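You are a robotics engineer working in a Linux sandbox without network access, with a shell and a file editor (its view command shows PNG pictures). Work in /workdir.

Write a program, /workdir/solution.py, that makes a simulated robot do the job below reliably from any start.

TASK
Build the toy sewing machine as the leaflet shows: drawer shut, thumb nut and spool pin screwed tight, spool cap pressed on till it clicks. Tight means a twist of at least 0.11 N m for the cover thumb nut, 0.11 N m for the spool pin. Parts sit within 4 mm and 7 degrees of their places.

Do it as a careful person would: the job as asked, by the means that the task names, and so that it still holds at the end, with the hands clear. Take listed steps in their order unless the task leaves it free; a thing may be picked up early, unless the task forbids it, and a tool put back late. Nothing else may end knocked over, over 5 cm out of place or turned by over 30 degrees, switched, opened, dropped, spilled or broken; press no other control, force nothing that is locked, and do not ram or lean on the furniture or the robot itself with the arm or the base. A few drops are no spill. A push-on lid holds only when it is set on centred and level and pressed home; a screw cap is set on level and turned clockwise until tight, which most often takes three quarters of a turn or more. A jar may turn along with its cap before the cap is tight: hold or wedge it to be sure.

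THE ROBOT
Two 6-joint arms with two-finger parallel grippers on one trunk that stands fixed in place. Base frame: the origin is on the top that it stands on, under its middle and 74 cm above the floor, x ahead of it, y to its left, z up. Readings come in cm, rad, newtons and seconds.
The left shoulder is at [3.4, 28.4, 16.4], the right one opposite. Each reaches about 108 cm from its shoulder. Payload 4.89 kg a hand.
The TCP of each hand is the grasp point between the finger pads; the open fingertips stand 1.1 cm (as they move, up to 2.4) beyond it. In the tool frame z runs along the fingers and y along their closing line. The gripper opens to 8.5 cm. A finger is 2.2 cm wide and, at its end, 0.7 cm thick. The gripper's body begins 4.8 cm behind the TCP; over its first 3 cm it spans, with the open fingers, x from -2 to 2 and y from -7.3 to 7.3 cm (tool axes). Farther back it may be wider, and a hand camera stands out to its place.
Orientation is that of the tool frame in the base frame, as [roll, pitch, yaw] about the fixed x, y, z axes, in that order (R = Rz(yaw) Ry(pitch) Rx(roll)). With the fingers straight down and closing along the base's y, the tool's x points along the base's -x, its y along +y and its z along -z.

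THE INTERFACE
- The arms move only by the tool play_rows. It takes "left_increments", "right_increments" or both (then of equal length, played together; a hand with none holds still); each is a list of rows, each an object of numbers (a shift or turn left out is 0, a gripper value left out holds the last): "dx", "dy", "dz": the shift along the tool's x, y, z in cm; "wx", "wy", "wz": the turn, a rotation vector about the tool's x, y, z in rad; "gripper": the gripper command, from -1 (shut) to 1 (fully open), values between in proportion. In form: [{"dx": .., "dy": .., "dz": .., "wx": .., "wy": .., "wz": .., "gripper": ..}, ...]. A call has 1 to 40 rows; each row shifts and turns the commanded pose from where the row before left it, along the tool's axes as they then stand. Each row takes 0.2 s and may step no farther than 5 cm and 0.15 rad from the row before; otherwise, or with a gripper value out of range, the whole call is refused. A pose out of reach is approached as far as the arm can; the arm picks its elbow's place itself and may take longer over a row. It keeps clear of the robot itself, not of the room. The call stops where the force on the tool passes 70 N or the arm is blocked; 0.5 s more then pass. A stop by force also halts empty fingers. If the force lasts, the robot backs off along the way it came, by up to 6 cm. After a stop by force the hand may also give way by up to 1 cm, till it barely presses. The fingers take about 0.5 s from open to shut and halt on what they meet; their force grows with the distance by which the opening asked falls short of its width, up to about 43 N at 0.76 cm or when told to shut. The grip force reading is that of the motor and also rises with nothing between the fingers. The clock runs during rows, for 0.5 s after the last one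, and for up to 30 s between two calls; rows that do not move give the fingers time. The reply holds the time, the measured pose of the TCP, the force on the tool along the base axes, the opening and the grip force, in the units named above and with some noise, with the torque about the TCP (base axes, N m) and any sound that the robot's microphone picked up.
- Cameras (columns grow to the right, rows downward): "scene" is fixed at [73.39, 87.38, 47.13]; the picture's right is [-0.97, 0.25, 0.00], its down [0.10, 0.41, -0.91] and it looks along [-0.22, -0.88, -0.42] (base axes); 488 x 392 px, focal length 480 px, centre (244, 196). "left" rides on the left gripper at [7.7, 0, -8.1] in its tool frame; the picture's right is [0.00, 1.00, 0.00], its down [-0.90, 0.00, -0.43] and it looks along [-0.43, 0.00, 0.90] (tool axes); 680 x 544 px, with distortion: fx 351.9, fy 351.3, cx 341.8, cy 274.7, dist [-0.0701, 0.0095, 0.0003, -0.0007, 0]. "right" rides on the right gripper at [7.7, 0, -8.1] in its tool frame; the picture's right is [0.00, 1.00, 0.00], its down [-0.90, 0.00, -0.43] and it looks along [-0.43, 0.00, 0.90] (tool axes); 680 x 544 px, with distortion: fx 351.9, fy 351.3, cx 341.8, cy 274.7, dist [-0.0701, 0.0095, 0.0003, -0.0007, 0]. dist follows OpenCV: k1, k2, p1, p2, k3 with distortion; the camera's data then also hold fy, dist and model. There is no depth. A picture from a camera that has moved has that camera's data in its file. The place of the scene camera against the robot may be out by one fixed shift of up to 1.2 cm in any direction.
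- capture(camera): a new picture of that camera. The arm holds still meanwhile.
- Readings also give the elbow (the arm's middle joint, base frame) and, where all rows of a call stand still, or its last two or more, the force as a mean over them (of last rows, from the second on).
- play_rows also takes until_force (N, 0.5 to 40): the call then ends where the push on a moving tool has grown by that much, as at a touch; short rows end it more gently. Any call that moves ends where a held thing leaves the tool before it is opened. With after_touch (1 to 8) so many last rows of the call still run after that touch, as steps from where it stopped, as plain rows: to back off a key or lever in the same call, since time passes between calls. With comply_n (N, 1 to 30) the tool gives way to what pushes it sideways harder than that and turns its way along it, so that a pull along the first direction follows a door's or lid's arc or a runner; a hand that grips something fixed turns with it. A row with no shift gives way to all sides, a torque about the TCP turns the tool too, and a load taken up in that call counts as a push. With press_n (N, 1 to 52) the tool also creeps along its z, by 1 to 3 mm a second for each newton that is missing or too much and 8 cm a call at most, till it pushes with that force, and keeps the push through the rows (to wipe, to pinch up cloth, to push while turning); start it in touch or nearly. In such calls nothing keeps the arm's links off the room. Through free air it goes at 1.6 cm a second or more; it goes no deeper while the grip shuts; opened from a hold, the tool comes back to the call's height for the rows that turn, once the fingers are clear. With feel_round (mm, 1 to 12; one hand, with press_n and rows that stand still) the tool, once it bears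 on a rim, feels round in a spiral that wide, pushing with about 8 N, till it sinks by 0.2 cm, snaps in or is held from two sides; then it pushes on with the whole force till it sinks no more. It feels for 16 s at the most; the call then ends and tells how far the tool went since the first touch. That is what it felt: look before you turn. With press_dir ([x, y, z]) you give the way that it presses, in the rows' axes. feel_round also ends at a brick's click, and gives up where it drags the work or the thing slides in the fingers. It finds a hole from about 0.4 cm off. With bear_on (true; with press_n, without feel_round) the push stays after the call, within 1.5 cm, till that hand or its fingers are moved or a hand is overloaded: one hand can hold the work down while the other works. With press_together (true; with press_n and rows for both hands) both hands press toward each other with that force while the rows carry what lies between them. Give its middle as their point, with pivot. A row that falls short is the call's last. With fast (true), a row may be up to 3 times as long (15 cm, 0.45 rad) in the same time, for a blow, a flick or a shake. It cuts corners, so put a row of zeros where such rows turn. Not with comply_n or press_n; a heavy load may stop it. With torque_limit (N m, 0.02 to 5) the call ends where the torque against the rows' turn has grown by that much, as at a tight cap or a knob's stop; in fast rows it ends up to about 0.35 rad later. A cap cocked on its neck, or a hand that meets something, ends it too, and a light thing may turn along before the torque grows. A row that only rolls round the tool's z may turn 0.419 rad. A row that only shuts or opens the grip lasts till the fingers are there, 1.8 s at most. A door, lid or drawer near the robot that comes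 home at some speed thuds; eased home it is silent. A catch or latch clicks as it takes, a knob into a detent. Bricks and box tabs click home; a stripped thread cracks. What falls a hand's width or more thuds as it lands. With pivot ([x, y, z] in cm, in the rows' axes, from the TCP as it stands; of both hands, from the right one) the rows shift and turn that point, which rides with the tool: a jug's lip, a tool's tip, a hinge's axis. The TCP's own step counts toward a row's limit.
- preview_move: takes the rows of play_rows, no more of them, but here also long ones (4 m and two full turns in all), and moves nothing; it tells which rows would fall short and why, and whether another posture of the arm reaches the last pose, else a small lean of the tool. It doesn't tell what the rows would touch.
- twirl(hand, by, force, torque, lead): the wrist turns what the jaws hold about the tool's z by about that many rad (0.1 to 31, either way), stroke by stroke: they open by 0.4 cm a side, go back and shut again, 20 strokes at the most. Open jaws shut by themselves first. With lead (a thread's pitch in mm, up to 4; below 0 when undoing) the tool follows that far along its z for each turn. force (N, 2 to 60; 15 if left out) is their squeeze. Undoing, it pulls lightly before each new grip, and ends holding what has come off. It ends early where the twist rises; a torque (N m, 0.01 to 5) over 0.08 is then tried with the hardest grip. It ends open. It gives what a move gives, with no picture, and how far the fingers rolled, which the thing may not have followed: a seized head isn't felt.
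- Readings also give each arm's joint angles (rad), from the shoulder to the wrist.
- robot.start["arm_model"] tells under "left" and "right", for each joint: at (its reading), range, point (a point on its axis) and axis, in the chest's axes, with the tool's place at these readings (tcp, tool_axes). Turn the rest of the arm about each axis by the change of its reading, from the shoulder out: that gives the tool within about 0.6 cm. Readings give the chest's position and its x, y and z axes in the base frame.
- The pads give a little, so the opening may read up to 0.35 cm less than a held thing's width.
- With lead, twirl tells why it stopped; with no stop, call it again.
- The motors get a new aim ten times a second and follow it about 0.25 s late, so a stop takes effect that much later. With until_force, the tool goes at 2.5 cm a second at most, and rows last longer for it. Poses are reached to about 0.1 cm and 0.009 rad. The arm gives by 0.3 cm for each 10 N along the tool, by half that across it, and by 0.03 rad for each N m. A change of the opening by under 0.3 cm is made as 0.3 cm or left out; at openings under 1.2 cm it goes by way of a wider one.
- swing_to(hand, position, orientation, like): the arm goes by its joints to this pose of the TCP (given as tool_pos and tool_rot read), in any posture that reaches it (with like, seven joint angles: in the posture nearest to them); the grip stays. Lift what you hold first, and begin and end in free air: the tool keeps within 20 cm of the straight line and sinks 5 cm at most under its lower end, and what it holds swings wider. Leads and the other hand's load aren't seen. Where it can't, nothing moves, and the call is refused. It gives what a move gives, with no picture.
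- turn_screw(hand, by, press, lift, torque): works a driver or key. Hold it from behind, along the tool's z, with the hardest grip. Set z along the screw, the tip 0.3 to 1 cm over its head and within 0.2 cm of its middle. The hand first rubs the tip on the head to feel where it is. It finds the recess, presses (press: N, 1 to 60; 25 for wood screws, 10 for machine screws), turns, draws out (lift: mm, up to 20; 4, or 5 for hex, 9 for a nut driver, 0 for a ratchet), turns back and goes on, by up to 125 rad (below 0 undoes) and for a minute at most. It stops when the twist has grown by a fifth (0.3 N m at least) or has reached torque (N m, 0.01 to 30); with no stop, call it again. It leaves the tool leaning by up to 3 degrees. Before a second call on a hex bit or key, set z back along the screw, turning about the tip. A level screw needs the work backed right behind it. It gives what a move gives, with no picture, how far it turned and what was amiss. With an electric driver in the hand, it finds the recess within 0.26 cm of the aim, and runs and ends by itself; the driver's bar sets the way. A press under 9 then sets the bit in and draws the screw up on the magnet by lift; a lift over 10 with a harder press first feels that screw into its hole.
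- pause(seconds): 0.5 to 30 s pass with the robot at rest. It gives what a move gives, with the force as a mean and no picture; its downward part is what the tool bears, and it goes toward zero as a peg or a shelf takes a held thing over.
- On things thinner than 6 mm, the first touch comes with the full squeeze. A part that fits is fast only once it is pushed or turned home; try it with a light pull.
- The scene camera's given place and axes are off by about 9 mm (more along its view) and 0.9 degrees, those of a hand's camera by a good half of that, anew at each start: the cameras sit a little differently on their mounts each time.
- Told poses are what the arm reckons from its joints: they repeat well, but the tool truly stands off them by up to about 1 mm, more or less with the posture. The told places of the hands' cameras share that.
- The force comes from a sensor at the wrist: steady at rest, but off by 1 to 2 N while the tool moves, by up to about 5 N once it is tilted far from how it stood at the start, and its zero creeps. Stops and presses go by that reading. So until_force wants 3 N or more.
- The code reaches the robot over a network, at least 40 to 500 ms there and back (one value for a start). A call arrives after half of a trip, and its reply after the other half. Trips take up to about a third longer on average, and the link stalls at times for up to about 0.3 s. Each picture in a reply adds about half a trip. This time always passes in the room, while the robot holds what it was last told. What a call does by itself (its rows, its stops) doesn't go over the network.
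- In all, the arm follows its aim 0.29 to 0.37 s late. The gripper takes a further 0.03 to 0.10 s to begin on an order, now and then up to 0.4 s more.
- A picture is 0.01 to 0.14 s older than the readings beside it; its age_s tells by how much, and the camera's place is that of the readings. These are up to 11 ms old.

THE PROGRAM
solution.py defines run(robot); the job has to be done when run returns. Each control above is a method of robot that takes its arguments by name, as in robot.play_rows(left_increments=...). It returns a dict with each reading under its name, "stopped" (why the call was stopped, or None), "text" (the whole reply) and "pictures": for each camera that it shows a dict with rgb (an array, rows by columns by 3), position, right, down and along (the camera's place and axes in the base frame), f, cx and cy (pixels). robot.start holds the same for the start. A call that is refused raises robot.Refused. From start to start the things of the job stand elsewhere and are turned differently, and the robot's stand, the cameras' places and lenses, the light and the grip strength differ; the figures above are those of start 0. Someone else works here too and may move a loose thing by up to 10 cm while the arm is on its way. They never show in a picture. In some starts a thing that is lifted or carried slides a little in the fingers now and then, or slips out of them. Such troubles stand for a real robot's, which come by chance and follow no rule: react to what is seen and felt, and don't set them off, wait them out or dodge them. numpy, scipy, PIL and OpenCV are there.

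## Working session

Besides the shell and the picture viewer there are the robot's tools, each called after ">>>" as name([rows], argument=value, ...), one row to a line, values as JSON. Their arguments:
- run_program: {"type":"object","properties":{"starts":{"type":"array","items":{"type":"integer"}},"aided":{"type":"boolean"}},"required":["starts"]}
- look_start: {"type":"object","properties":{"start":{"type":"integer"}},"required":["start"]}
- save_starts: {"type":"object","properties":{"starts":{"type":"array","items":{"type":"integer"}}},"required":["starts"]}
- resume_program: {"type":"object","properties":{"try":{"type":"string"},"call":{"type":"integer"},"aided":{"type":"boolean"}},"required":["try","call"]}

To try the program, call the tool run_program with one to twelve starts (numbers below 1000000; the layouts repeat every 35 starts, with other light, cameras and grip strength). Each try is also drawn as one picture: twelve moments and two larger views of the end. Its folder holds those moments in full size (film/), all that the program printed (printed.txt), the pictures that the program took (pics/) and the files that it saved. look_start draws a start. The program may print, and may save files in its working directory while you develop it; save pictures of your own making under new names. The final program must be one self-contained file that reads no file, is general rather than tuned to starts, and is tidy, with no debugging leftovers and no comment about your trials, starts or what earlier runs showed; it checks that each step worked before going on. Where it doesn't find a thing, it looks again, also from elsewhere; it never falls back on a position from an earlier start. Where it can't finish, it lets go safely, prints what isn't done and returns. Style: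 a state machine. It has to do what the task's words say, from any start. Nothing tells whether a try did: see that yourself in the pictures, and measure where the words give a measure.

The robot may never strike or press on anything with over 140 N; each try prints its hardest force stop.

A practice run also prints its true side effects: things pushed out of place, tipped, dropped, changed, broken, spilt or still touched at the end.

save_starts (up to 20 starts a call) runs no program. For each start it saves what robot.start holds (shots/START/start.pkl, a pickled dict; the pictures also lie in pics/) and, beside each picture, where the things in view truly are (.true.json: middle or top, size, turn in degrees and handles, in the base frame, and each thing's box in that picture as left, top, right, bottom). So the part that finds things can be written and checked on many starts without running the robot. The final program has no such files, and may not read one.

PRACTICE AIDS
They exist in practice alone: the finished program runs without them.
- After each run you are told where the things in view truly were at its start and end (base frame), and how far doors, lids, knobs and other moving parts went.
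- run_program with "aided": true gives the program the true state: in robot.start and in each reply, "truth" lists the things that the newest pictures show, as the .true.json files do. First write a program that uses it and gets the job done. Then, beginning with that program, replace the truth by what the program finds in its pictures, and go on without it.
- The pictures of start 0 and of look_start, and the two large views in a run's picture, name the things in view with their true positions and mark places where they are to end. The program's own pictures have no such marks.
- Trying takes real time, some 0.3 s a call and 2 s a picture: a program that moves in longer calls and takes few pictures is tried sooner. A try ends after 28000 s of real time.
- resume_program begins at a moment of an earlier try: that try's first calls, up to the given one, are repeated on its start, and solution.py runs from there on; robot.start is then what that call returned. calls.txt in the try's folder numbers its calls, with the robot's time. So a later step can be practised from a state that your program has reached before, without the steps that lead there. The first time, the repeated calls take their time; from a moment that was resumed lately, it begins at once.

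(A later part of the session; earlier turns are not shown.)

```bash
cd /workdir && sed -n 401,720p dev/src/80_job.py; cat dev/shim.py
```

```text
        if stopped or not self.holds():
            raise Trouble('it did not come away')

    def lift(self):
        self.raise_load()
        return self.carry

    def withdraw(self):
        self.raise_load()
        return self.choose_grip

    def carry(self):
        self.room.go(self.plan.hand, self.tool_for(shifted(self.plan.end, self.plan.path)))
        if not self.holds():
            raise Trouble('it slipped on the way')
        return self.align

    def align(self):
        """See from two sides how the part sits in the fingers and where its seat is."""
        plan, part, hand = self.plan, self.part, self.plan.hand
        others, views = self.others, [self.rig.look(hand)]
        points = thinned(self.body.skin, 0.7)
        near = np.min([body.distance(points, 9) for body in (self.machine if plan.final else others)], 0)
        for _ in range(2 if plan.final else 1):
            views += self.room.look(points[near < near.min() + 3], views, [other(hand)], (13, 26), (0.15, 0.9))
        views[0] = self.rig.look(hand)
        self.room.without()
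        drift = self.track_machine(views) if plan.final else 0
        expected = self.body.pose
        guesses = np.array([expected, *[hunt(part.shape, expected[None], views, others, r)[0] for r in (0.2, 0.5)]])
        poses, support, _ = refine(part.shape, guesses, views, others, (5, 4, 3, 2))
        dbg('held', support, len(views))
        if support.max() < 0.2 or not self.holds():
            raise Trouble('it is not to be seen in the fingers')
        self.body.pose = part.nearest(poses[np.argmax(support + [0.03, 0, 0])], expected)
        groups = [([self.body], (0.2, 0.2, 0.2, 0.1, 0.1, 0.1))]
        if plan.final:
            host = self.bodies[part.host]
            groups.append(([b for b in self.machine if b is not host or part.host == 'base'], LEVEL))
            if part.host != 'base':
                groups.append(([host], LOOSE))
        moved = [body for bodies, _ in groups for body in bodies]
        adjust(groups, views, [body for body in others if body not in moved], (8, 5, 4, 3, 2, 2))
        dbg('aligned: in tool', twist_between(*inv(self.rig.tool(hand)) @ [expected, self.body.pose]))
        self.note_held(self.body.pose)
        shift, angle = part.apart(expected, self.body.pose)
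        if drift > 0.8 or shift > 0.3 or angle > 0.1:
            raise Trouble('it has slid in the fingers, or its seat has moved')
        if not plan.final:
            return self.set_down
        return self.hook if part.name == 'cover' else self.insert if self.way[2] > 0.5 else self.steady

    def set_down(self):
        hand = self.plan.hand
        self.rig.slide(hand, self.tool_for(shifted(self.plan.end, 0.4 * EZ)), 0.3)
        self.rig.slide(hand, self.tool_for(self.plan.end), 0.1, until_force=5)
        self.let_go()
        if len(self.failed) > self.MOST_TRIES:
            raise Trouble('no grip will do')
        return self.note_aside if self.aside else self.locate

    def note_aside(self):
        """See how the part lies now, and go back to the one that it was in the way of."""
        frame, score = best_fit(self.part, self.body.pose[None], self.study(self.body, 2), self.others)
        dbg('laid aside', score)
        if score > 0.2:
            self.body.pose = frame
        else:
            self.find_near(self.part.name)
        return self.next_part

    def lay_back(self):
        """Take the held part back to where it was picked up."""
        hand, tool = self.plan.hand, self.failed[-1].start @ self.failed[-1].grip.tool
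        tools = shifted(tool, spread(2, 16, 1)[:, None] * EZ)
        self.room.go(hand, tools[np.argmax(self.room.way_room(hand, tools).min(0) > 0.5)])
        self.rig.slide(hand, tool, 0.15, until_force=5)
        self.let_go()

    def put_back(self):
        self.lay_back()
        return self.locate

    # ---- states: fitting a part

    def steady(self):
        """Hold the base down with the free hand, since the part comes from the side."""
        ends = [self.tool_for(self.seat(), above) for above in (self.part.short, self.part.depth + HOVER)]
        spots = grid([-4.5, -2, 0.5], spread(-9, 9, 1.5), [3.4])
        self.holder = self.reach_out(touches(
            self.room, [other(self.plan.hand)], put(self.bodies['base'].pose, spots), -EZ, -0.6, (), ends,
            0.12 * np.abs(spots[:, 1] - self.part.seat[1, 3] / 2)))
        if self.holder:
            self.rig.slide(self.holder, shifted(self.rig.aims[self.holder], (0.1 - HOVER) * EZ), 0.2, until_force=5)
            self.rig.press(self.holder, -EZ, 20, 8, bear_on=True)
            dbg('steadied', put(inv(self.bodies['base'].pose), self.rig.tool(self.holder)[None, :3, 3]), self.rig.force(self.holder))
        return self.insert

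    def hook(self):
        """Start the cover on the arm's stud and the base's rod.

        The arm droops until it is clamped, so its stud leans away from the rod.  The cover is
        tipped on to the stud, draws it upright, and only then comes down on the rod.
        """
        stud, rod = put(self.bodies['arm'].pose, STUD_TOP)[0], put(self.bodies['base'].pose, ROD_TOP)[0]
        span, apart = ROD_TOP[0, 1] - STUD_TOP[0, 1], (rod - stud) * [1, 1, 0]
        level = np.array([np.cross(unit(apart), EZ), unit(apart), EZ]).T
        mouth = put(inv(self.part.seat), STUD_TOP)[0] * [1, 1, 0]
        tip, drawn = (rod[2] - stud[2] + 0.65) / span, stud + apart - span * unit(apart)
        for place, height, angle in ((stud, 0.7, tip), (stud, 0.3, tip), (stud, -0.45, tip), (drawn, -0.42, tip),
                                     (drawn, -0.5, tip / 2), (drawn, -0.65, 0)):
            frame = pose(place + height * EZ, level @ rot(angle * EX)) @ pose(-mouth)
            stopped = self.rig.slide(self.plan.hand, self.tool_for(frame), 0.08, until_force=5)
            dbg('hook', height, angle, norm(apart), np.array(self.offset()), self.rig.force(self.plan.hand))
            if stopped:
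                raise Trouble('it does not go on the studs')
        return self.insert

    def advance(self, above, step):
        """Lead the part along the way to its seat until it is so far short of it.  Gives whether it got there."""
        if self.offset()[0] > above + 0.12:
            force = 5 if self.holder or self.way[2] > 0.5 else 3.2
            self.rig.slide(self.plan.hand, self.tool_for(self.seat(), above), step, until_force=force)
            dbg('advance', above, np.array(self.offset()), self.rig.force(self.plan.hand))
        if not self.holds():
            raise Trouble('it slipped at its seat')
        return self.offset()[0] < max(above + 0.22, 0.36)

    def feel(self):
        """Feel round for the seat.  If the part sinks, that tells where it truly is in the fingers."""
        hand, before = self.plan.hand, self.offset()[0]
        if self.holder or self.way[2] > 0.5:
            self.rig.press(hand, -self.way, 5, 3, feel_round=2.5)
        dbg('felt', np.array(self.offset()), self.rig.force(hand))
        if self.offset()[0] > max(before - 0.2, 0.36):
            raise Trouble('it does not go into its seat')
        skin = self.body.skin
        tip = put(inv(self.body.pose), skin[skin @ self.way < min(skin @ self.way) + 0.3]).mean(0)
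        miss = (put(self.seat(), tip[None]) - put(self.body.pose, tip[None]))[0]
        self.note_held(shifted(self.body.pose, miss - self.way * (miss @ self.way)))

    def insert(self):
        part, short = self.part, self.plan.short
        for above, step in ((part.depth + 0.7, 0.3), (part.depth + 0.3, 0.15), (part.depth - 0.6, 0.1),
                            (1.1, 0.35), (0, 0.12)):
            if not self.advance(max(above, short), step):
                self.feel()
        if self.offset()[0] > short + 0.36 and not self.advance(short, 0.1):
            raise Trouble('it sticks short of its seat')
        return {'screw': self.screw, 'click': self.click}.get(part.finish, self.release)

    def screw(self):
        """Turn the part down its thread until the twist is enough, and try that once more."""
        rig, hand = self.rig, self.plan.hand
        self.room.park(other(hand))
        self.room.without()
        self.room.loads.pop(hand)
        rig.grip(hand, self.plan.grip.width + LET_GO)
        seat, tool = self.seat(), rig.aims[hand]
        axis = seat[:3, 2] * np.sign(seat[:3, 2] @ tool[:3, 2])
        place = seat[:3, 3] + axis * (axis @ (tool - seat)[:3, 3])
        rig.slide(hand, pose(place, swing(tool[:3, 2], axis) @ tool[:3, :3]), 0.1)
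        tight = 0
        for _ in range(7):
            stopped = rig.call('twirl', hand=hand, by=25, force=25, torque=self.TIGHT, lead=1.5)
            rig.reckon(hand, rig.tool(hand))
            dbg('twirled', (rig.tool(hand) - tool)[:3, 3], rig.force(hand))
            tight = tight + 1 if 'torque asked' in (stopped or '') else 0
            if tight == 2:
                self.fastened.add(self.part.name)
                break
        self.body.pose = seat
        return self.release

    def click(self):
        self.rig.press(self.plan.hand, -self.way, 25, 12)
        dbg('pressed', np.array(self.offset()), self.rig.force(self.plan.hand))
        if self.rig.clicked():
            self.fastened.add(self.part.name)
        return self.release

    def let_go(self):
        hand = self.plan.hand
        self.room.without()
        self.room.loads.pop(hand, None)
        self.rig.grip(hand, max(self.plan.grip.width + LET_GO, self.rig.gap(hand)))
        self.rig.slide(hand, backed(self.rig.tool(hand), STANDOFF), 0.8)
        self.unhand_base()

    def unhand_base(self):
        if self.holder:
            self.rig.slide(self.holder, shifted(self.rig.tool(self.holder), STANDOFF * EZ), 0.4)
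        self.holder = None

    def release(self):
        self.let_go()
        if self.part.finish == 'click' and self.part.name not in self.fastened:
            return self.press
        return self.push if self.part.finish == 'shut' else self.check

    def outermost(self):
        """The middle of the part's face that looks away from its seat."""
        skin = self.body.skin
        return skin[skin @ self.way > max(skin @ self.way) - 0.1].mean(0)

    def push(self):
        """Slide the part the rest of its way with the fingertips."""
        left = self.offset()[0]
        hand = self.point_at(self.outermost(), -self.way, left, self.part.name)
        start = shifted(self.rig.aims[hand], -HOVER * self.way)
        if not self.rig.slide(hand, shifted(start, -self.way * (left - 0.4)), 0.25, still=0, until_force=4):
            self.rig.slide(hand, shifted(start, -self.way * (left + 0.2)), 0.06, until_force=4)
        dbg('pushed', left, (start - self.rig.tool(hand))[:3, 3] @ self.way, self.rig.force(hand))
        self.body.pose = self.seat()
        self.rig.slide(hand, shifted(self.rig.tool(hand), 2 * self.way), 0.6)
        return self.check

    def press(self):
        """Press on the part with the fingertips, harder each time, until it clicks."""
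        hand = self.point_at(self.outermost(), -self.way, 0.3, self.part.name)
        self.rig.slide(hand, shifted(self.rig.aims[hand], -HOVER * self.way), 0.15, until_force=4)
        for force in (35, 52):
            self.rig.press(hand, -self.way, force, 12)
            dbg('fingertip press', self.rig.force(hand))
            if self.rig.clicked():
                break
        self.fastened.add(self.part.name)
        self.rig.slide(hand, shifted(self.rig.tool(hand), 2.5 * self.way), 0.3)
        return self.check

    def square_arm(self):
        """The arm has play on the pillar: set its head square over the base before the pin clamps it."""
        arm, base = self.bodies['arm'], self.bodies['base']
        upper = [self.bodies[name] for name in ('arm', 'shaft', 'cover', 'nut')]
        for _ in range(4):
            views = self.study(arm, 2)
            self.track_machine(views)
            lower = [body for body in self.machine if body not in upper]
            adjust([(lower, LEVEL), *[([body], LOOSE) for body in upper]], views,
                   self.room.without('base', *self.seated), (10, 7, 5, 3, 2, 2))
            miss = put(inv(base.pose) @ arm.pose, ARM_HEAD)[0, 0]
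            dbg('arm head', miss)
            if abs(miss) < 0.13:
                break
            side = np.sign(miss) * base.pose[:3, 0]
            hand = self.point_at(put(arm.pose, ARM_HEAD)[0] + side * arm.shape.hi[0], -side, abs(miss), 'arm')
            start = self.rig.aims[hand]
            self.rig.slide(hand, shifted(start, -side * (HOVER + abs(miss))), 0.1, until_force=5)
            self.rig.slide(hand, start, 0.5)
        return self.locate

    def check(self):
        """See that the part sits in its seat."""
        views = self.study(self.body, 2)
        self.track_machine(views)
        shape, others = self.part.shape, self.others
        if self.part.host != 'base':
            adjust([([self.bodies[self.part.host]], LOOSE)], views, self.room.without(self.part.host), (8, 5, 3, 2))
        guided = shifted(self.seat(), spread(-0.12, self.part.depth, 0.06)[:, None] * self.way)
        guided = guided[[np.argmax(edge_support(shape, guided, views, others, blur=1.5)[0])]]
        fits = [refine(shape, guided, views, others, (3, 2, 2), GUIDED),
                refine(shape, hunt(shape, np.array([self.body.pose, *guided]), views, others, 0.3), views, others)]
        poses, support, _ = map(np.concatenate, zip(*fits))
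        self.body.pose = poses[np.argmax(support * [1.35, 1, 1])]
        dbg('check', support, *self.offset())
        if support.max() < 0.2 or not self.guided():
            raise Trouble('it is not in its seat')
        if not self.home():
            raise Trouble('it is not home')
        if not self.fast():
            raise Trouble('it is not fast')
        self.seated.append(self.part.name)
        self.tries = 0
        return self.next_part

    def review(self):
        """Look once more at a part that may have slid out meanwhile."""
        self.part = PARTS[self.to_review.pop()]
        self.seated.remove(self.part.name)
        return self.check

    # ---- states: trouble and the end

    def recover(self):
        if not self.part:
            return self.survey
        self.unhand_base()
        if self.room.loads and self.holds():
            return self.withdraw
        lost = self.lost or bool(self.room.loads)
        if self.plan:
            self.let_go()
        self.plan = None
        if self.tries % 4 == 0:
            return self.resurvey
        if lost:
            return self.search
        sideways = not self.aside and self.way[2] < 0.5 and self.part.name in self.bodies
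        return self.push if sideways and self.guided() and self.tries % 3 else self.locate

    def finish(self):
        """Let go, set the leaflet back where it stood and take the hands away."""
        for step in (self.unhand_base, self.raise_load, self.lay_back, self.let_go):
            with contextlib.suppress(*self.halts):
                if self.room.loads:
                    step()
        self.tuck_in()
        for _ in range(3):
            if self.leaflet_moves and norm(self.room.leaflet_shift(self.leaflet_y)) > 2:
                with contextlib.suppress(*self.halts):
                    self.track_leaflet()
                    self.move_leaflet(self.leaflet_y)
                self.tuck_in()
        missing = [name for name in PARTS if name not in self.seated]
        print('Not done: ' + ', '.join(missing) if missing else 'The sewing machine is built.')


def run(robot):
    Job(robot).run()


# ---- development shim
import pickle as _pickle, time as _time, traceback as _tb
_run = run
def _strip(r):
    r = dict(r)
    r['pictures'] = {c: {k: v for k, v in p.items() if k != 'rgb'} for c, p in (r.get('pictures') or {}).items()}
    return r
class _Logger:
    def __init__(s, robot):
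        s._r = robot; s.start = robot.start; s.Refused = robot.Refused; s.log = [('start', {}, _strip(robot.start))]
    def __getattr__(s, name):
        def f(**k):
            try:
                r = getattr(s._r, name)(**k)
            except s.Refused as e:
                s.log.append((name, k, {'refused': str(e)})); raise
            s.log.append((name, k, _strip(r)))
            odd = [l for l in r.get('text', '').split('\n') if l.strip() and not l.startswith(('time', 'left_', 'right_', 'chest', 'truth')) and 'joints allow' not in l]
            if name != 'capture' and (odd or r.get('stopped')):
                h = k.get('hand') or ('left' if 'left_increments' in k else 'right')
                dbg('  >>', name, {a: b for a, b in k.items() if 'incre' not in a}, ' / '.join(odd)[:500] or r.get('stopped'), 'F', r[h + '_wrist_force'], 'gap', r[h + '_finger_gap'])
            return r
        return f
def run(robot):
    global _LOG
    _LOG = _Logger(robot)
    try:
        _run(_LOG)
    except Exception as e:
        print('dev stop' if str(e) == 'dev stop' else _tb.format_exc()[-900:])
    finally:
        _pickle.dump(_LOG.log, open('log.pkl', 'wb'))
        if _NOTES: open('notes.txt', 'w').write('\n'.join(_NOTES))
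        if _KEPT: _pickle.dump(_KEPT, open('kept.pkl', 'wb'))
        print('calls', len(_LOG.log), 'cpu', round(_time.process_time()))
_NOTES = []; _KEPT = []
np.set_printoptions(precision=3, suppress=True, linewidth=200)
def dbg(*a):
    _NOTES.append(f'[{len(_LOG.log) - 1} {_time.process_time():.0f}s] ' + ' '.join(f'{x:.3f}' if isinstance(x, (float, np.floating)) else str(x) for x in a))
def dbg_keep(tag, data):
    _KEPT.append((len(_LOG.log) - 1, tag, _pickle.loads(_pickle.dumps(data))))

def dbg_state(job, state):
    dbg('==', job.part.name if job.part else '', state.__name__)
    pl = job.plan
    dbg_keep('state', dict(state=state.__name__, part=job.part.name if job.part else None, poses={n: b.pose for n, b in job.bodies.items()},
        clutter=[p.at for p in job.bodies['clutter'].shape.pieces] if 'clutter' in job.bodies else None, loads=job.room.loads, mounts=job.rig.mounts, greys=job.rig.greys, seated=job.seated, fastened=job.fastened, more=dict(leaflet_y=job.leaflet_y, leaflet_moves=job.leaflet_moves, aside=job.aside, to_review=job.to_review),
        plan=pl and {**vars(pl), 'grip': vars(pl.grip)}))
    if job.tries >= globals().get('_MAXTRIES', 99) or (job.part and job.part.name == globals().get('_STOP')): raise RuntimeError('dev stop')
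def _restore(job, K):
    shapes = dict(SHAPES, mat=MAT, base=BASE, holders=HOLDERS, leaflet=LEAFLET)
    if K['clutter']: shapes['clutter'] = Shape(*[peg(x, y, 3, 0, 8, 'yellow') for x, y in K['clutter']], step=3)
    job.bodies.update({n: Body(shapes[n], p) for n, p in K['poses'].items()})
    job.room.loads.update(K['loads']); job.seated[:] = K['seated']; job.fastened |= K.get('fastened', set()); job.part = PARTS.get(K['part'])
    for h in HANDS: job.rig.mounts[h][:] = K['mounts'][h]; job.rig.greys[h][:] = K['greys'][h]
    vars(job).update(K.get('more', {})); job.room.tucked = 'leaflet' not in K['poses']
    if K['plan']: job.plan = Plan(**{'path': EZ, 'short': job.part.short, **K['plan'], 'grip': Grip(**K['plan']['grip'])}); job.failed = [job.plan]
```

```bash
cd /workdir && cat dev/src/60_room.py dev/src/40_hand.py
```

```text
# ------------------------------------------------------------- ways and views

class Trouble(Exception):
    """A step did not go as planned."""


class Lost(Trouble):
    """The part is not where it was thought to be."""


def other(hand):
    return HANDS[1 - HANDS.index(hand)]


def stance(hand, x, y, z, yaw=0.0, lean=0.0):
    """A tool pose given for the left hand; the right hand takes its mirror image."""
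    side = 1 if hand == 'left' else -1
    return pose([x, side * y, z], rot(-lean * EY) @ rot(side * yaw * EZ) @ DOWN)


class Room:
    """What stands where, and how the hands get about without touching it."""

    AMPLE = 2.0
    BERTHS = np.linspace((33, 55, 46, 0.6), (36, 27, 46, 0), 8)

    def __init__(self, rig):
        self.rig, self.bodies = rig, {}
        self.loads = {}         # hand: (name, its pose in the tool)
        self.tucked = True      # whether idle arms keep close in, where no place of the leaflet meets them

    def without(self, *names):
        """The bodies but the named ones, with each load where its hand now has it."""
        for hand, (name, held) in self.loads.items():
            self.bodies[name].pose = self.rig.tool(hand) @ held
        return [body for name, body in self.bodies.items() if name not in names]

    def clearance(self, points, margins, bodies, table=0.0):
        """For each set of points, the room that it leaves to the table and the bodies."""
        room = np.minimum((points[..., 2] - margins).min(1) - table, self.AMPLE)
        limit = self.AMPLE + np.max(margins)
        lo, hi = points.min(1) - limit, points.max(1) + limit
        for body in bodies:
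            corners = put(body.pose, grid(*zip(body.shape.lo, body.shape.hi)))
            near = ((lo < corners.max(0)) & (hi > corners.min(0))).all(1) & (room > -1)
            if near.any():
                room[near] = np.minimum(room[near], (body.distance(points[near], limit) - margins).min(1))
        return room

    def hand_room(self, tools, gap, bodies, table=0.0, rough=False):
        probes = hand_probes(hand_shape(gap), rough)
        return np.concatenate([self.clearance(put(some, probes[:, :3]), probes[:, 3], bodies, table)
                               for some in np.array_split(tools, 1 + len(tools) * len(probes) // 100000)])

    def balls(self, hand, tools):
        """For tool poses: joint angles, centres and radii of the arm's balls, and the room that it leaves itself."""
        joints, centres, slack = self.rig.arms[hand].posture(tools)
        extra = hand_balls(self.rig.gap(hand))
        centres, radii = np.hstack([centres, put(tools, extra[:, :3])]), np.r_[Arm.RADII, extra[:, 3]]
        trunk = np.maximum(np.abs(centres[..., 1]) - 7, centres[..., 0] - 5.5) - radii
        radii = radii + Arm.SHUNNED * (np.arange(len(radii)) < 14)
        folded = norm(centres[:, 1:9, None] - centres[:, None, 27:]) - radii[1:9, None] - radii[27:]
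        return joints, centres, radii, np.min([15 * slack, folded.min((1, 2)), trunk.min(1)], 0)

    def arm_room(self, hand, tools, bodies, beside=None):
        """The room that the arm leaves to the bodies and to the other arm, and its joint angles.

        Seen from above the forearms may not cross, or neither could get out again.
        """
        joints, centres, radii, room = self.balls(hand, tools)
        room = np.minimum(room, self.clearance(centres[:, :len(Arm.RADII)], Arm.RADII, bodies))
        beside = self.rig.tool(other(hand)) if beside is None else beside
        _, far_centres, far_radii, _ = self.balls(other(hand), beside[None])
        for centre, radius in zip(far_centres[0], far_radii):
            room = np.minimum(room, (norm(centres - centre) - radii).min(1) - radius - 1.5)
        crossing = norm(centres[:, 14:24, None, :2] - far_centres[0, 14:24, :2]).min((1, 2)) - 4
        return np.minimum(room, crossing), joints

    def way_room(self, hand, tools):
        """The room along a way for the arm, the hand and what it holds."""
        name, held = self.loads.get(hand, (None, None))
        bodies = self.without(name)
        arm, joints = self.arm_room(hand, tools, bodies)
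        arm[1:][np.abs(np.diff(joints, axis=0)).max(1) > 0.6] = -9
        rooms = [arm, self.hand_room(tools, self.rig.gap(hand), bodies)]
        if name:
            rooms.append(self.clearance(put(tools @ held, thinned(SHAPES[name].skin, 0.5)), 0.1, bodies))
        return np.array(rooms)

    def detours(self, start, end, low):
        """Lists of corners from start to end, the plainest first.  With low, round things rather than over them."""
        def raised(tool, height):
            return shifted(tool, EZ * max(height - tool[2, 3], 0))

        yield [end]
        for above, aside, share in itertools.product((1.5, 5) * low, (0, 6, -6, 11), (0.75, 0.5, 0.25)):
            height = min(start[2, 3], end[2, 3]) + above
            via = shifted(end, (1 - share) * (start - end)[:3, 3] + aside * EX)
            via[2, 3] = height
            yield [raised(start, height), via, raised(via, end[2, 3] + above), raised(end, end[2, 3] + above), end]
        top = max(start[2, 3], end[2, 3])
        for height in top + np.array([0, 3, 6, 10, 15, 21, 28]):
            yield [raised(start, height), raised(end, height), end]
        dice = np.random.default_rng(0)
        for scatter in np.linspace(0.2, 0.9, 24):
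            first, last = (shifted(tool, dice.uniform(3, 24) * unit(dice.normal(0.5 * EZ - tool[:3, 2], scatter)))
                           for tool in (start, end))
            place = (start[:3, 3] + end[:3, 3]) / 2 * EY + dice.uniform([42, -15, 22], [62, 15, 42])
            yield [first, last, end]
            yield [first, pose(place, start[:3, :3]), pose(place, end[:3, :3]), last, end]

    def route(self, hand, end, least):
        """Corners of a clear way to a tool pose, or None."""
        arm, start = self.rig.arms[hand], self.rig.tool(hand)
        ends = np.array([start, end])
        at_ends = np.hstack([self.way_room(hand, tool[None]) for tool in ends])
        if at_ends[0, 1] < min(0, at_ends[0, 0]):
            return None
        best = least, None
        for corners in self.detours(start, end, hand in self.loads):
            tools = np.vstack([arm.between(a, b, 1.5) for a, b in itertools.pairwise([start, *corners])])
            away = norm(tools[:, None, :3, 3] - ends[:, :3, 3])
            wanted = np.minimum((at_ends[:, None] - 0.15 + 0.3 * np.maximum(away - 5, 0)).min(-1), 1.3)
            room = self.way_room(hand, tools)
            worst = room[room < wanted].min(initial=self.AMPLE)
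            if worst > best[0]:
                best = worst, corners
            if worst == self.AMPLE:
                break
        return best[1]

    def go(self, hand, end, still=2, ask=True):
        """Take a hand to a pose by a clear way.  If need be, ask the other hand to make way."""
        ask = ask and other(hand) not in self.loads
        corners = self.route(hand, end, 1.0 if ask else 0.1)
        if corners is None and ask:
            with contextlib.suppress(Trouble):
                self.make_way(other(hand))
            corners = self.route(hand, end, 0.1)
        if corners is None:
            raise Trouble(f'no clear way for the {hand} hand')
        rows = []
        for a, b in itertools.pairwise([self.rig.aims[hand], *corners]):
            if norm(twist_between(a, b)) > 1e-4:
                rows += [*self.rig.arms[hand].between(a, b, 2.5 if hand in self.loads else 4.5), b]
        stopped = self.rig.follow(hand, rows, still=still)
        if stopped or norm(twist_between(self.rig.tool(hand), end) * np.repeat([1, 15], 3)) > 1.2:
            raise Trouble(f'the {hand} hand fell short: {stopped}')

    def berth(self, hand):
        """Where an idle hand waits: as far out as the leaflet leaves its upper arm room."""
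        tools = np.array([stance(hand, *place) for place in self.BERTHS])
        if self.tucked:
            return tools[-1]
        room = self.clearance(self.rig.arms[hand].posture(tools[:-1])[1], Arm.RADII, [self.bodies['leaflet']])
        return tools[np.argmax(np.r_[room > 0.8, True])]

    def yielded(self, hand):
        """Where a hand is once it has made way, if it may."""
        return self.rig.tool(hand) if hand in self.loads else self.berth(hand)

    def park(self, hand):
        if norm(twist_between(self.rig.tool(hand), self.berth(hand))) > 1:
            self.go(hand, self.berth(hand), still=0, ask=False)

    def make_way(self, hand):
        """Park a hand, after the other one if that bars its way."""
        try:
            self.park(hand)
        except Trouble:
            self.park(other(hand))
            self.park(hand)

    def shape_hand(self, hand, gap):
        """Set an empty hand's opening, higher up if the fingers have no room for that."""
        if abs(gap - self.rig.gap(hand)) > 0.1:
            tools = shifted(self.rig.tool(hand), spread(0, 18, 2)[:, None] * EZ)
            rooms = [self.hand_room(tools, each, self.without()) for each in spread(self.rig.gap(hand), gap, 1.5)]
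            first = np.argmax(np.min(rooms, 0) > 0.6)
            if first:
                self.go(hand, tools[first], still=0)
            self.rig.grip(hand, gap)

    def leaflet_place(self):
        """The nearest y for the leaflet's middle that leaves both upper arms room to reach the mat's ends."""
        leaflet, shifts = self.bodies['leaflet'], spread(-20, 20, 0.25)
        balls = np.vstack([self.rig.arms[hand].posture(stance(hand, x, y, 10)[None])[1]
                           for hand in HANDS for x, y in ((62, 36), (56, 46), (42, 48))])
        room = (leaflet.distance(balls - shifts[:, None, None, None] * EY, 9) - Arm.RADII).min((1, 2))
        return leaflet.centre[1] + shifts[np.argmax(np.minimum(room, self.AMPLE) - 0.01 * np.abs(shifts))]

    def leaflet_shift(self, goal):
        """The shift along the mat that brings the leaflet's middle as near to a y as its way is clear."""
        leaflet = self.bodies['leaflet']
        side = np.sign(goal - leaflet.centre[1])
        shifts = spread(0, goal - leaflet.centre[1], 0.5)[:, None] * self.bodies['mat'].pose[:3, 1]
        heights = spread(0, LEAFLET.hi[2], 2)
        foot = put(leaflet.pose, grid([0], [side * LEAFLET.hi[1]], heights)) * [1, 1, 0] + EZ
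        room = self.clearance(foot + shifts[:, None], np.minimum(heights / 2, 5), self.without('leaflet', 'mat'), -9)
        return shifts[np.argmin(np.r_[room[1:] > 0.6, False])]

    def viewpoints(self, hand, points, eyes, away, rise):
        """Tool poses that show points well and from another side than eyes did, with their worth.

        Away and rise are the spans of the camera's distance and of its angle above the level.
        """
        dice, count, target = np.random.default_rng(len(eyes)), 3000, points.mean(0)
        up, around = dice.uniform(*rise, count), dice.uniform(0, 2 * np.pi, count)
        side = np.c_[np.cos(up) * np.cos(around), np.cos(up) * np.sin(around), np.sin(up)]
        far = dice.uniform(*away, count)
        lean = np.cross(side, EZ) * dice.uniform(-1.1, 0.2, (count, 1)) + dice.normal(0, 0.15, (count, 3)) * [1, 1, 0]
        axes = rot(lean) @ rot(dice.uniform(-np.pi, np.pi, (count, 1)) * EZ) @ DOWN
        tools = pose(target + side * far[:, None], axes) @ pose(-CAMERA_PLACE)
        local = put(inv(tools @ pose(CAMERA_PLACE, rot(-EY * CAMERA_LEAN))), points)
        high, wide = local[..., 0] / np.abs(local[..., 2]), np.abs(local[..., 1] / local[..., 2])
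        framed = (local[..., 2] > 0) & (high < 0.68) & (wide < 0.85) & (high > np.where(wide < 0.3, -0.5, -0.1))
        worth = 2 * framed.mean(1) - 0.5 * dot(lean, lean) - 0.5 * np.log(far / away[0])
        balls = hand_balls(self.rig.gap(hand))
        worth -= 0.15 * np.maximum(5 - (put(tools, balls[:, :3])[..., 2] - balls[:, 3]).min(1), 0)
        if len(eyes):
            worth -= np.max(side @ unit(np.array(eyes) - target).T, 1).clip(0, 1) ** 2
        bodies = self.without()
        pick = np.argsort(-worth)[:1500]
        room, joints = self.arm_room(hand, tools[pick], bodies, self.yielded(other(hand)))
        turn = np.abs(joints - self.rig.arms[hand].posture(self.rig.tool(hand)[None])[0])
        worth[pick] -= 9 * (room < 1.2) + 0.04 * turn.sum(1) + 0.006 * norm(self.rig.tool(hand)[:3, 3] - target)
        pick = pick[np.argsort(-worth[pick])[:400]]
        worth[pick] -= 9 * (self.hand_room(tools[pick], self.rig.gap(hand), bodies, rough=True) < 1.8)
        pick = pick[np.argsort(-worth[pick])[:100]]
        for gap in (self.rig.gap(hand), 2):
            worth[pick] -= 9 * (self.hand_room(tools[pick], gap, bodies) < 1.5)
        sights = np.repeat(target + side[pick] * far[pick, None], len(points), 0), np.tile(points, (len(pick), 1))
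        seen = framed[pick].ravel()
        for body in bodies + [self.rig.body(other(hand))] * (other(hand) in self.loads):
            outside = np.tile(body.distance(points, 1) > 0.1, len(pick))
            seen &= ~(outside & body.shape.hides(*(put(inv(body.pose), p) for p in sights[::-1]), 0.1))
        worth[pick] += 2 * (seen.reshape(len(pick), -1) * 1.0 - framed[pick]).mean(1)
        return [(worth[i], hand, tools[i]) for i in pick[np.argsort(-worth[pick])[:4]] if worth[i] > -3]

    def look(self, points, views=(), hands=HANDS, away=(14, 22), rise=(0.55, 1.2)):
        """Picture points from another side than the views did.  Gives a list of that view, or of none."""
        eyes = [view.pose[:3, 3] for view in views]
        for spans in ((away, rise), ((away[1], 1.6 * away[1]), (rise[0], 1.5))):
            choices = [choice for hand in hands for choice in self.viewpoints(hand, points, eyes, *spans)]
            for _, hand, tool in sorted(choices, key=lambda choice: -choice[0]):
                with contextlib.suppress(Trouble):
                    self.go(hand, tool)
                    return [self.rig.look(hand)]
                dbg('look: no way', hand)
        return []


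# ------------------------------------------------------------ hands and arms

HANDS = ('left', 'right')
OPEN = 8.5
CAMERA_PLACE, CAMERA_LEAN = np.array([7.7, 0, -8.1]), 0.445
DOWN = np.diag([-1.0, 1, -1])
PALM = Box((-2, 2), (-2.4, 2.4), (-6.2, -4.7), 'dark')


def finger_tip(gap):
    """How far the fingertips stand beyond the TCP at an opening."""
    return np.sqrt(5.75 ** 2 - (gap / 2 - 0.57) ** 2) - 3.3


def pad_boxes(gap):
    tip = finger_tip(gap)
    return [Box((-1.1, 1.1), (s * gap / 2, s * (gap / 2 + 0.75)), (tip - 3.75, tip), 'dark') for s in (-1, 1)]


def hand_shape(gap):
    return _hand_shape(round(float(gap) * 20) / 20)


@functools.lru_cache(None)
def _hand_shape(gap):
    tip, face = finger_tip(gap), gap / 2
    links = [(0.75, face + 0.7, face + 1.35, tip - 3.8, tip - 0.6), (0.75, face, face + 2.0, tip - 4.3, tip - 3.6),
             (1.4, face + 0.2, face + 3.1, tip - 6.5, tip - 4.3), (1.4, 2.5, 5.8 + 0.33 * face, -9.6, tip - 6.5)]
    for t in (0, 0.25, 0.5, 0.75):
        y, z = (1 - t) * np.array([face + 0.75, tip - 4.45]) + t * np.array([1.32, -7.75])
        links.append((1.95, y - 0.6, y + 0.6, z - 0.9, z + 0.6))
    boxes = [Box((-x, x), (s * y0, s * y1), (z0, z1), 'dark') for x, y0, y1, z0, z1 in links for s in (-1, 1)]
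    return Shape(*pad_boxes(gap), *boxes,
                 PALM, Box((-2, 2), (-3.8, 3.8), (-8.2, -6.2), 'dark'), peg(0, 0, 3.85, -16, -7.9, 'dark'),
                 Box((-5.9, -3), (-1.9, 1.9), (-12.2, -7.8), 'dark'),
                 Box((3, 7), (-0.8, 0.8), (-12.6, -9.4), 'dark'),
                 Box((6.4, 10.2), (-1.6, 1.6), (-11.3, -7.5), 'dark'), step=0.55)


def thinned(points, apart):
    """Some of the points, the outermost first, such that each of the rest has one that near."""
    points = points[np.argsort(-norm(points - points.mean(0)), kind='stable')]
    tree, kept = KDTree(points), np.ones(len(points), bool)
    for i, point in enumerate(points):
        if kept[i]:
            kept[tree.query_ball_point(point, apart)] = False
            kept[i] = True
    return points[kept]


@functools.lru_cache(None)
def hand_probes(shape, rough):
    """Points on a hand and how much room each wants beyond itself."""
    skin, tip = shape.skin[shape.skin[:, 2] > -13], shape.hi[2]
    low, high = skin[:, 2] > tip - 0.01, skin[:, 2] < -5.2
    spacings = (1.0, 2.0, 3.5) if rough else (0.05, 0.7, 1.0)
    groups = [thinned(skin[which], apart) for which, apart in zip((low, ~low & ~high, high), spacings)]
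    return np.vstack([np.c_[points, np.full(len(points), margin)] for points, margin in zip(groups, (0, 0.1, 0.65))])


def hand_balls(gap):
    """Balls that enclose a hand beyond its arm's own: centres and radii."""
    sides = [(0, s * y, z, r) for s in (-1, 1)
             for y, z, r in ((4, -7.5, 3.6), (gap / 2 + 1, -3.5, 2.6), (gap / 2 + 0.4, 0, 2.2))]
    return np.array([(8.3, 0, -9.4, 3), (5, 0, -11, 2), (-4.2, 0, -10, 3.1), *sides])


class Arm:
    """Joint angles and the room that an arm takes, for its elbow-up posture."""

    RADII = np.repeat([6.1, 5.2, 6.3, 4.6, 4.4, 4.2, 4.2], [1, 10, 3, 10, 4, 4, 5])
    SHUNNED = 2.8   # how much farther the robot keeps itself from an upper arm

    def __init__(self, model, chest):
        self.side = np.sign(model['point'][0][1])
        self.mirror = np.array([1, self.side, 1])
        points = (np.array(model['point']) + chest) * self.mirror
        across = np.array([np.sin(model['at'][0]), np.cos(model['at'][0]), 0])
        self.foot = points[0]
        self.offsets = (points[[1, 3, 5]] - self.foot) @ across
        self.upper = norm(np.cross(points[3] - points[1], across))
        self.fore = norm(points[4] - points[3])
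        reach = (np.array(model['tcp']) + chest) * self.mirror - points[5]
        self.hand = abs(reach @ (model['axis'][6] * self.mirror))
        self.wrist = np.sqrt(reach @ reach - self.hand ** 2)
        self.limits = np.array(model['range'])[[0, 1, 3, 4, 5, 6]] + [0.06, -0.06]
        self.limits[2, 0] = 0.35
        self.limits[3] = -0.2, 3.1
        self.limits[4] = 0.3, np.pi - 0.3

    def posture(self, tools):
        """For tool poses: joint angles, centres of the arm's balls, and how far the joints are from their limits."""
        x, z = tools[:, :3, 0] * self.mirror, tools[:, :3, 2] * self.mirror
        flange = tools[:, :3, 3] * self.mirror - self.hand * z - self.foot
        away = np.hypot(flange[:, 0], flange[:, 1])
        pan = np.arcsin(np.clip(self.offsets[2] / away, -1, 1)) - np.arctan2(flange[:, 1], flange[:, 0])
        out, across = np.c_[np.cos(pan), -np.sin(pan), 0 * pan], np.c_[np.sin(pan), np.cos(pan), 0 * pan]
        link = unit(np.cross(z, across))
        wrist = flange - self.wrist * link
        far, high = dot(wrist, out), wrist[:, 2]
        cosine = (far ** 2 + high ** 2 - self.upper ** 2 - self.fore ** 2) / (2 * self.upper * self.fore)
        bend = np.arccos(np.clip(cosine, -1, 1))
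        lean = np.arctan2(far, high) - np.arctan2(self.fore * np.sin(bend), self.upper + self.fore * np.cos(bend))
        joints = np.c_[pan, lean, bend, lean + bend + np.arctan2(link[:, 2], dot(link, out)),
                       np.arccos(np.clip(-dot(z, across), -1, 1)),
                       np.arctan2(dot(np.cross(link, x), z), -dot(link, x))]
        elbow = self.upper * (out * np.sin(lean)[:, None] + EZ * np.cos(lean)[:, None])
        inner, outer, last = (across * offset for offset in self.offsets)
        links = [(1.15 * inner, inner, 1), (inner, inner + elbow, 10), (1.1 * inner + elbow, outer + elbow, 3),
                 (outer + elbow, wrist - last + outer, 10), (wrist - 1.1 * last, wrist, 4),
                 (wrist - 2 * link, flange, 4), (flange - 2 * z, flange + 10 * z, 5)]
        balls = np.concatenate([np.linspace(a, b, n, axis=1) for a, b, n in links], 1)
        slack = np.minimum(joints - self.limits[:, 0], self.limits[:, 1] - joints).min(1)
        return joints, (balls + self.foot) * self.mirror, np.minimum(slack, away / 16 - 1)

    def between(self, start, end, step=4.5):
        """Tool poses, a row apart, that lead from start to end inside the wrist's range."""
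        ends = np.array([start, end])
        joints = self.posture(ends)[0]
        leans = rotvec([swing(-EZ, tool[:3, 2]) for tool in ends])
        level = rot(-leans) @ ends[:, :3, :3] @ DOWN
        yaws = np.arctan2(level[:, 1, 0], level[:, 0, 0])
        yaws += 2 * np.pi * np.round((self.side * (joints[:, 5] - joints[:, 0]) - yaws) / (2 * np.pi))
        count = 1 + int(norm(end[:3, 3] - start[:3, 3]) / step)
        while True:
            place, lean, yaw = (np.linspace(*a, count + 1) for a in (ends[:, :3, 3], leans, yaws[:, None] * EZ))
            axes = rot(lean) @ rot(yaw) @ DOWN
            if norm(rotvec(inv(axes[:-1]) @ axes[1:])).max() < min(0.14, 0.1 * step):
                return pose(place, axes)[1:]
            count += 1


class Rig:
    """The robot's controls, in terms of poses and openings."""

    def __init__(self, robot):
        self.robot, self.reading = robot, robot.start
        self.arms = {h: Arm(robot.start['arm_model'][h], robot.start['chest position']) for h in HANDS}
        self.mounts = {h: np.zeros(6) for h in HANDS}
        self.greys = {h: np.ones(3, np.float32) for h in HANDS}
        self.aims = {h: self.tool(h) for h in HANDS}

    def tool(self, hand):
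        turn = Rotation.from_euler('xyz', self.reading[f'{hand}_tool_rot'])
        return pose(self.reading[f'{hand}_tool_pos'], turn.as_matrix())

    def gap(self, hand):
        return min(max(self.reading[f'{hand}_finger_gap'], 0), OPEN)

    def force(self, hand):
        return np.array(self.reading.get(f'{hand}_mean force', self.reading[f'{hand}_wrist_force']))

    def clicked(self):
        return any(sound in str(self.reading.get('heard')) for sound in ('snap', 'click'))

    def body(self, hand):
        return Body(hand_shape(self.gap(hand)), self.tool(hand))

    def call(self, control, **arguments):
        self.reading = getattr(self.robot, control)(**arguments)
        return self.reading['stopped']

    def follow(self, hand, tools, still=0, gap=None, **options):
        """Lead a hand through tool poses.  Gives why it stopped, or None."""
        tools = np.array([self.aims[hand], *tools])
        rows = [dict(zip(('dx', 'dy', 'dz', 'wx', 'wy', 'wz'), map(float, [*s[:3, 3], *rotvec(s[:3, :3])])))
                for s in inv(tools[:-1]) @ tools[1:]] + [{} for _ in range(still)]
        if gap is not None:
            rows[0]['gripper'] = float(np.clip(2 * gap / OPEN - 1, -1, 1))
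        for first in range(0, len(rows), 40):
            if self.call('play_rows', **{f'{hand}_increments': rows[first:first + 40]}, **options):
                break
        self.reckon(hand, tools[-1])
        return self.reading['stopped']

    def reckon(self, hand, meant):
        """Keep track of the commanded pose, round which the measured one scatters."""
        miss = twist_between(meant, self.tool(hand))
        strayed = self.reading['stopped'] or norm(miss * np.repeat([1, 15], 3)) > 0.2
        self.aims[hand] = nudged(meant, miss * (1 if strayed else 0.25))

    def press(self, hand, way, force, rows, **options):
        """Creep along a direction until the hand pushes with a force."""
        way = list(map(float, way @ self.aims[hand][:3, :3]))
        return self.follow(hand, [], still=rows, press_n=force, press_dir=way, **options)

    def slide(self, hand, end, step, still=2, **options):
        """Move a hand straight to a pose, by so much in each row."""
        start = self.aims[hand]
        twist = twist_between(start, end)
        count = 1 + int(max(norm(twist[:3]) / step, norm(twist[3:]) / min(0.06, step / 5)))
        tools = nudged(start, np.linspace(0, 1, count + 1)[1:, None] * twist)
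        return self.follow(hand, tools, still, **options)

    def grip(self, hand, gap):
        self.follow(hand, [], still=3, gap=gap)

    def look(self, hand):
        picture = self.robot.capture(camera=hand)['pictures'][hand]
        return View(picture, self.mounts[hand], self.greys[hand], [self.body(h) for h in HANDS])
```

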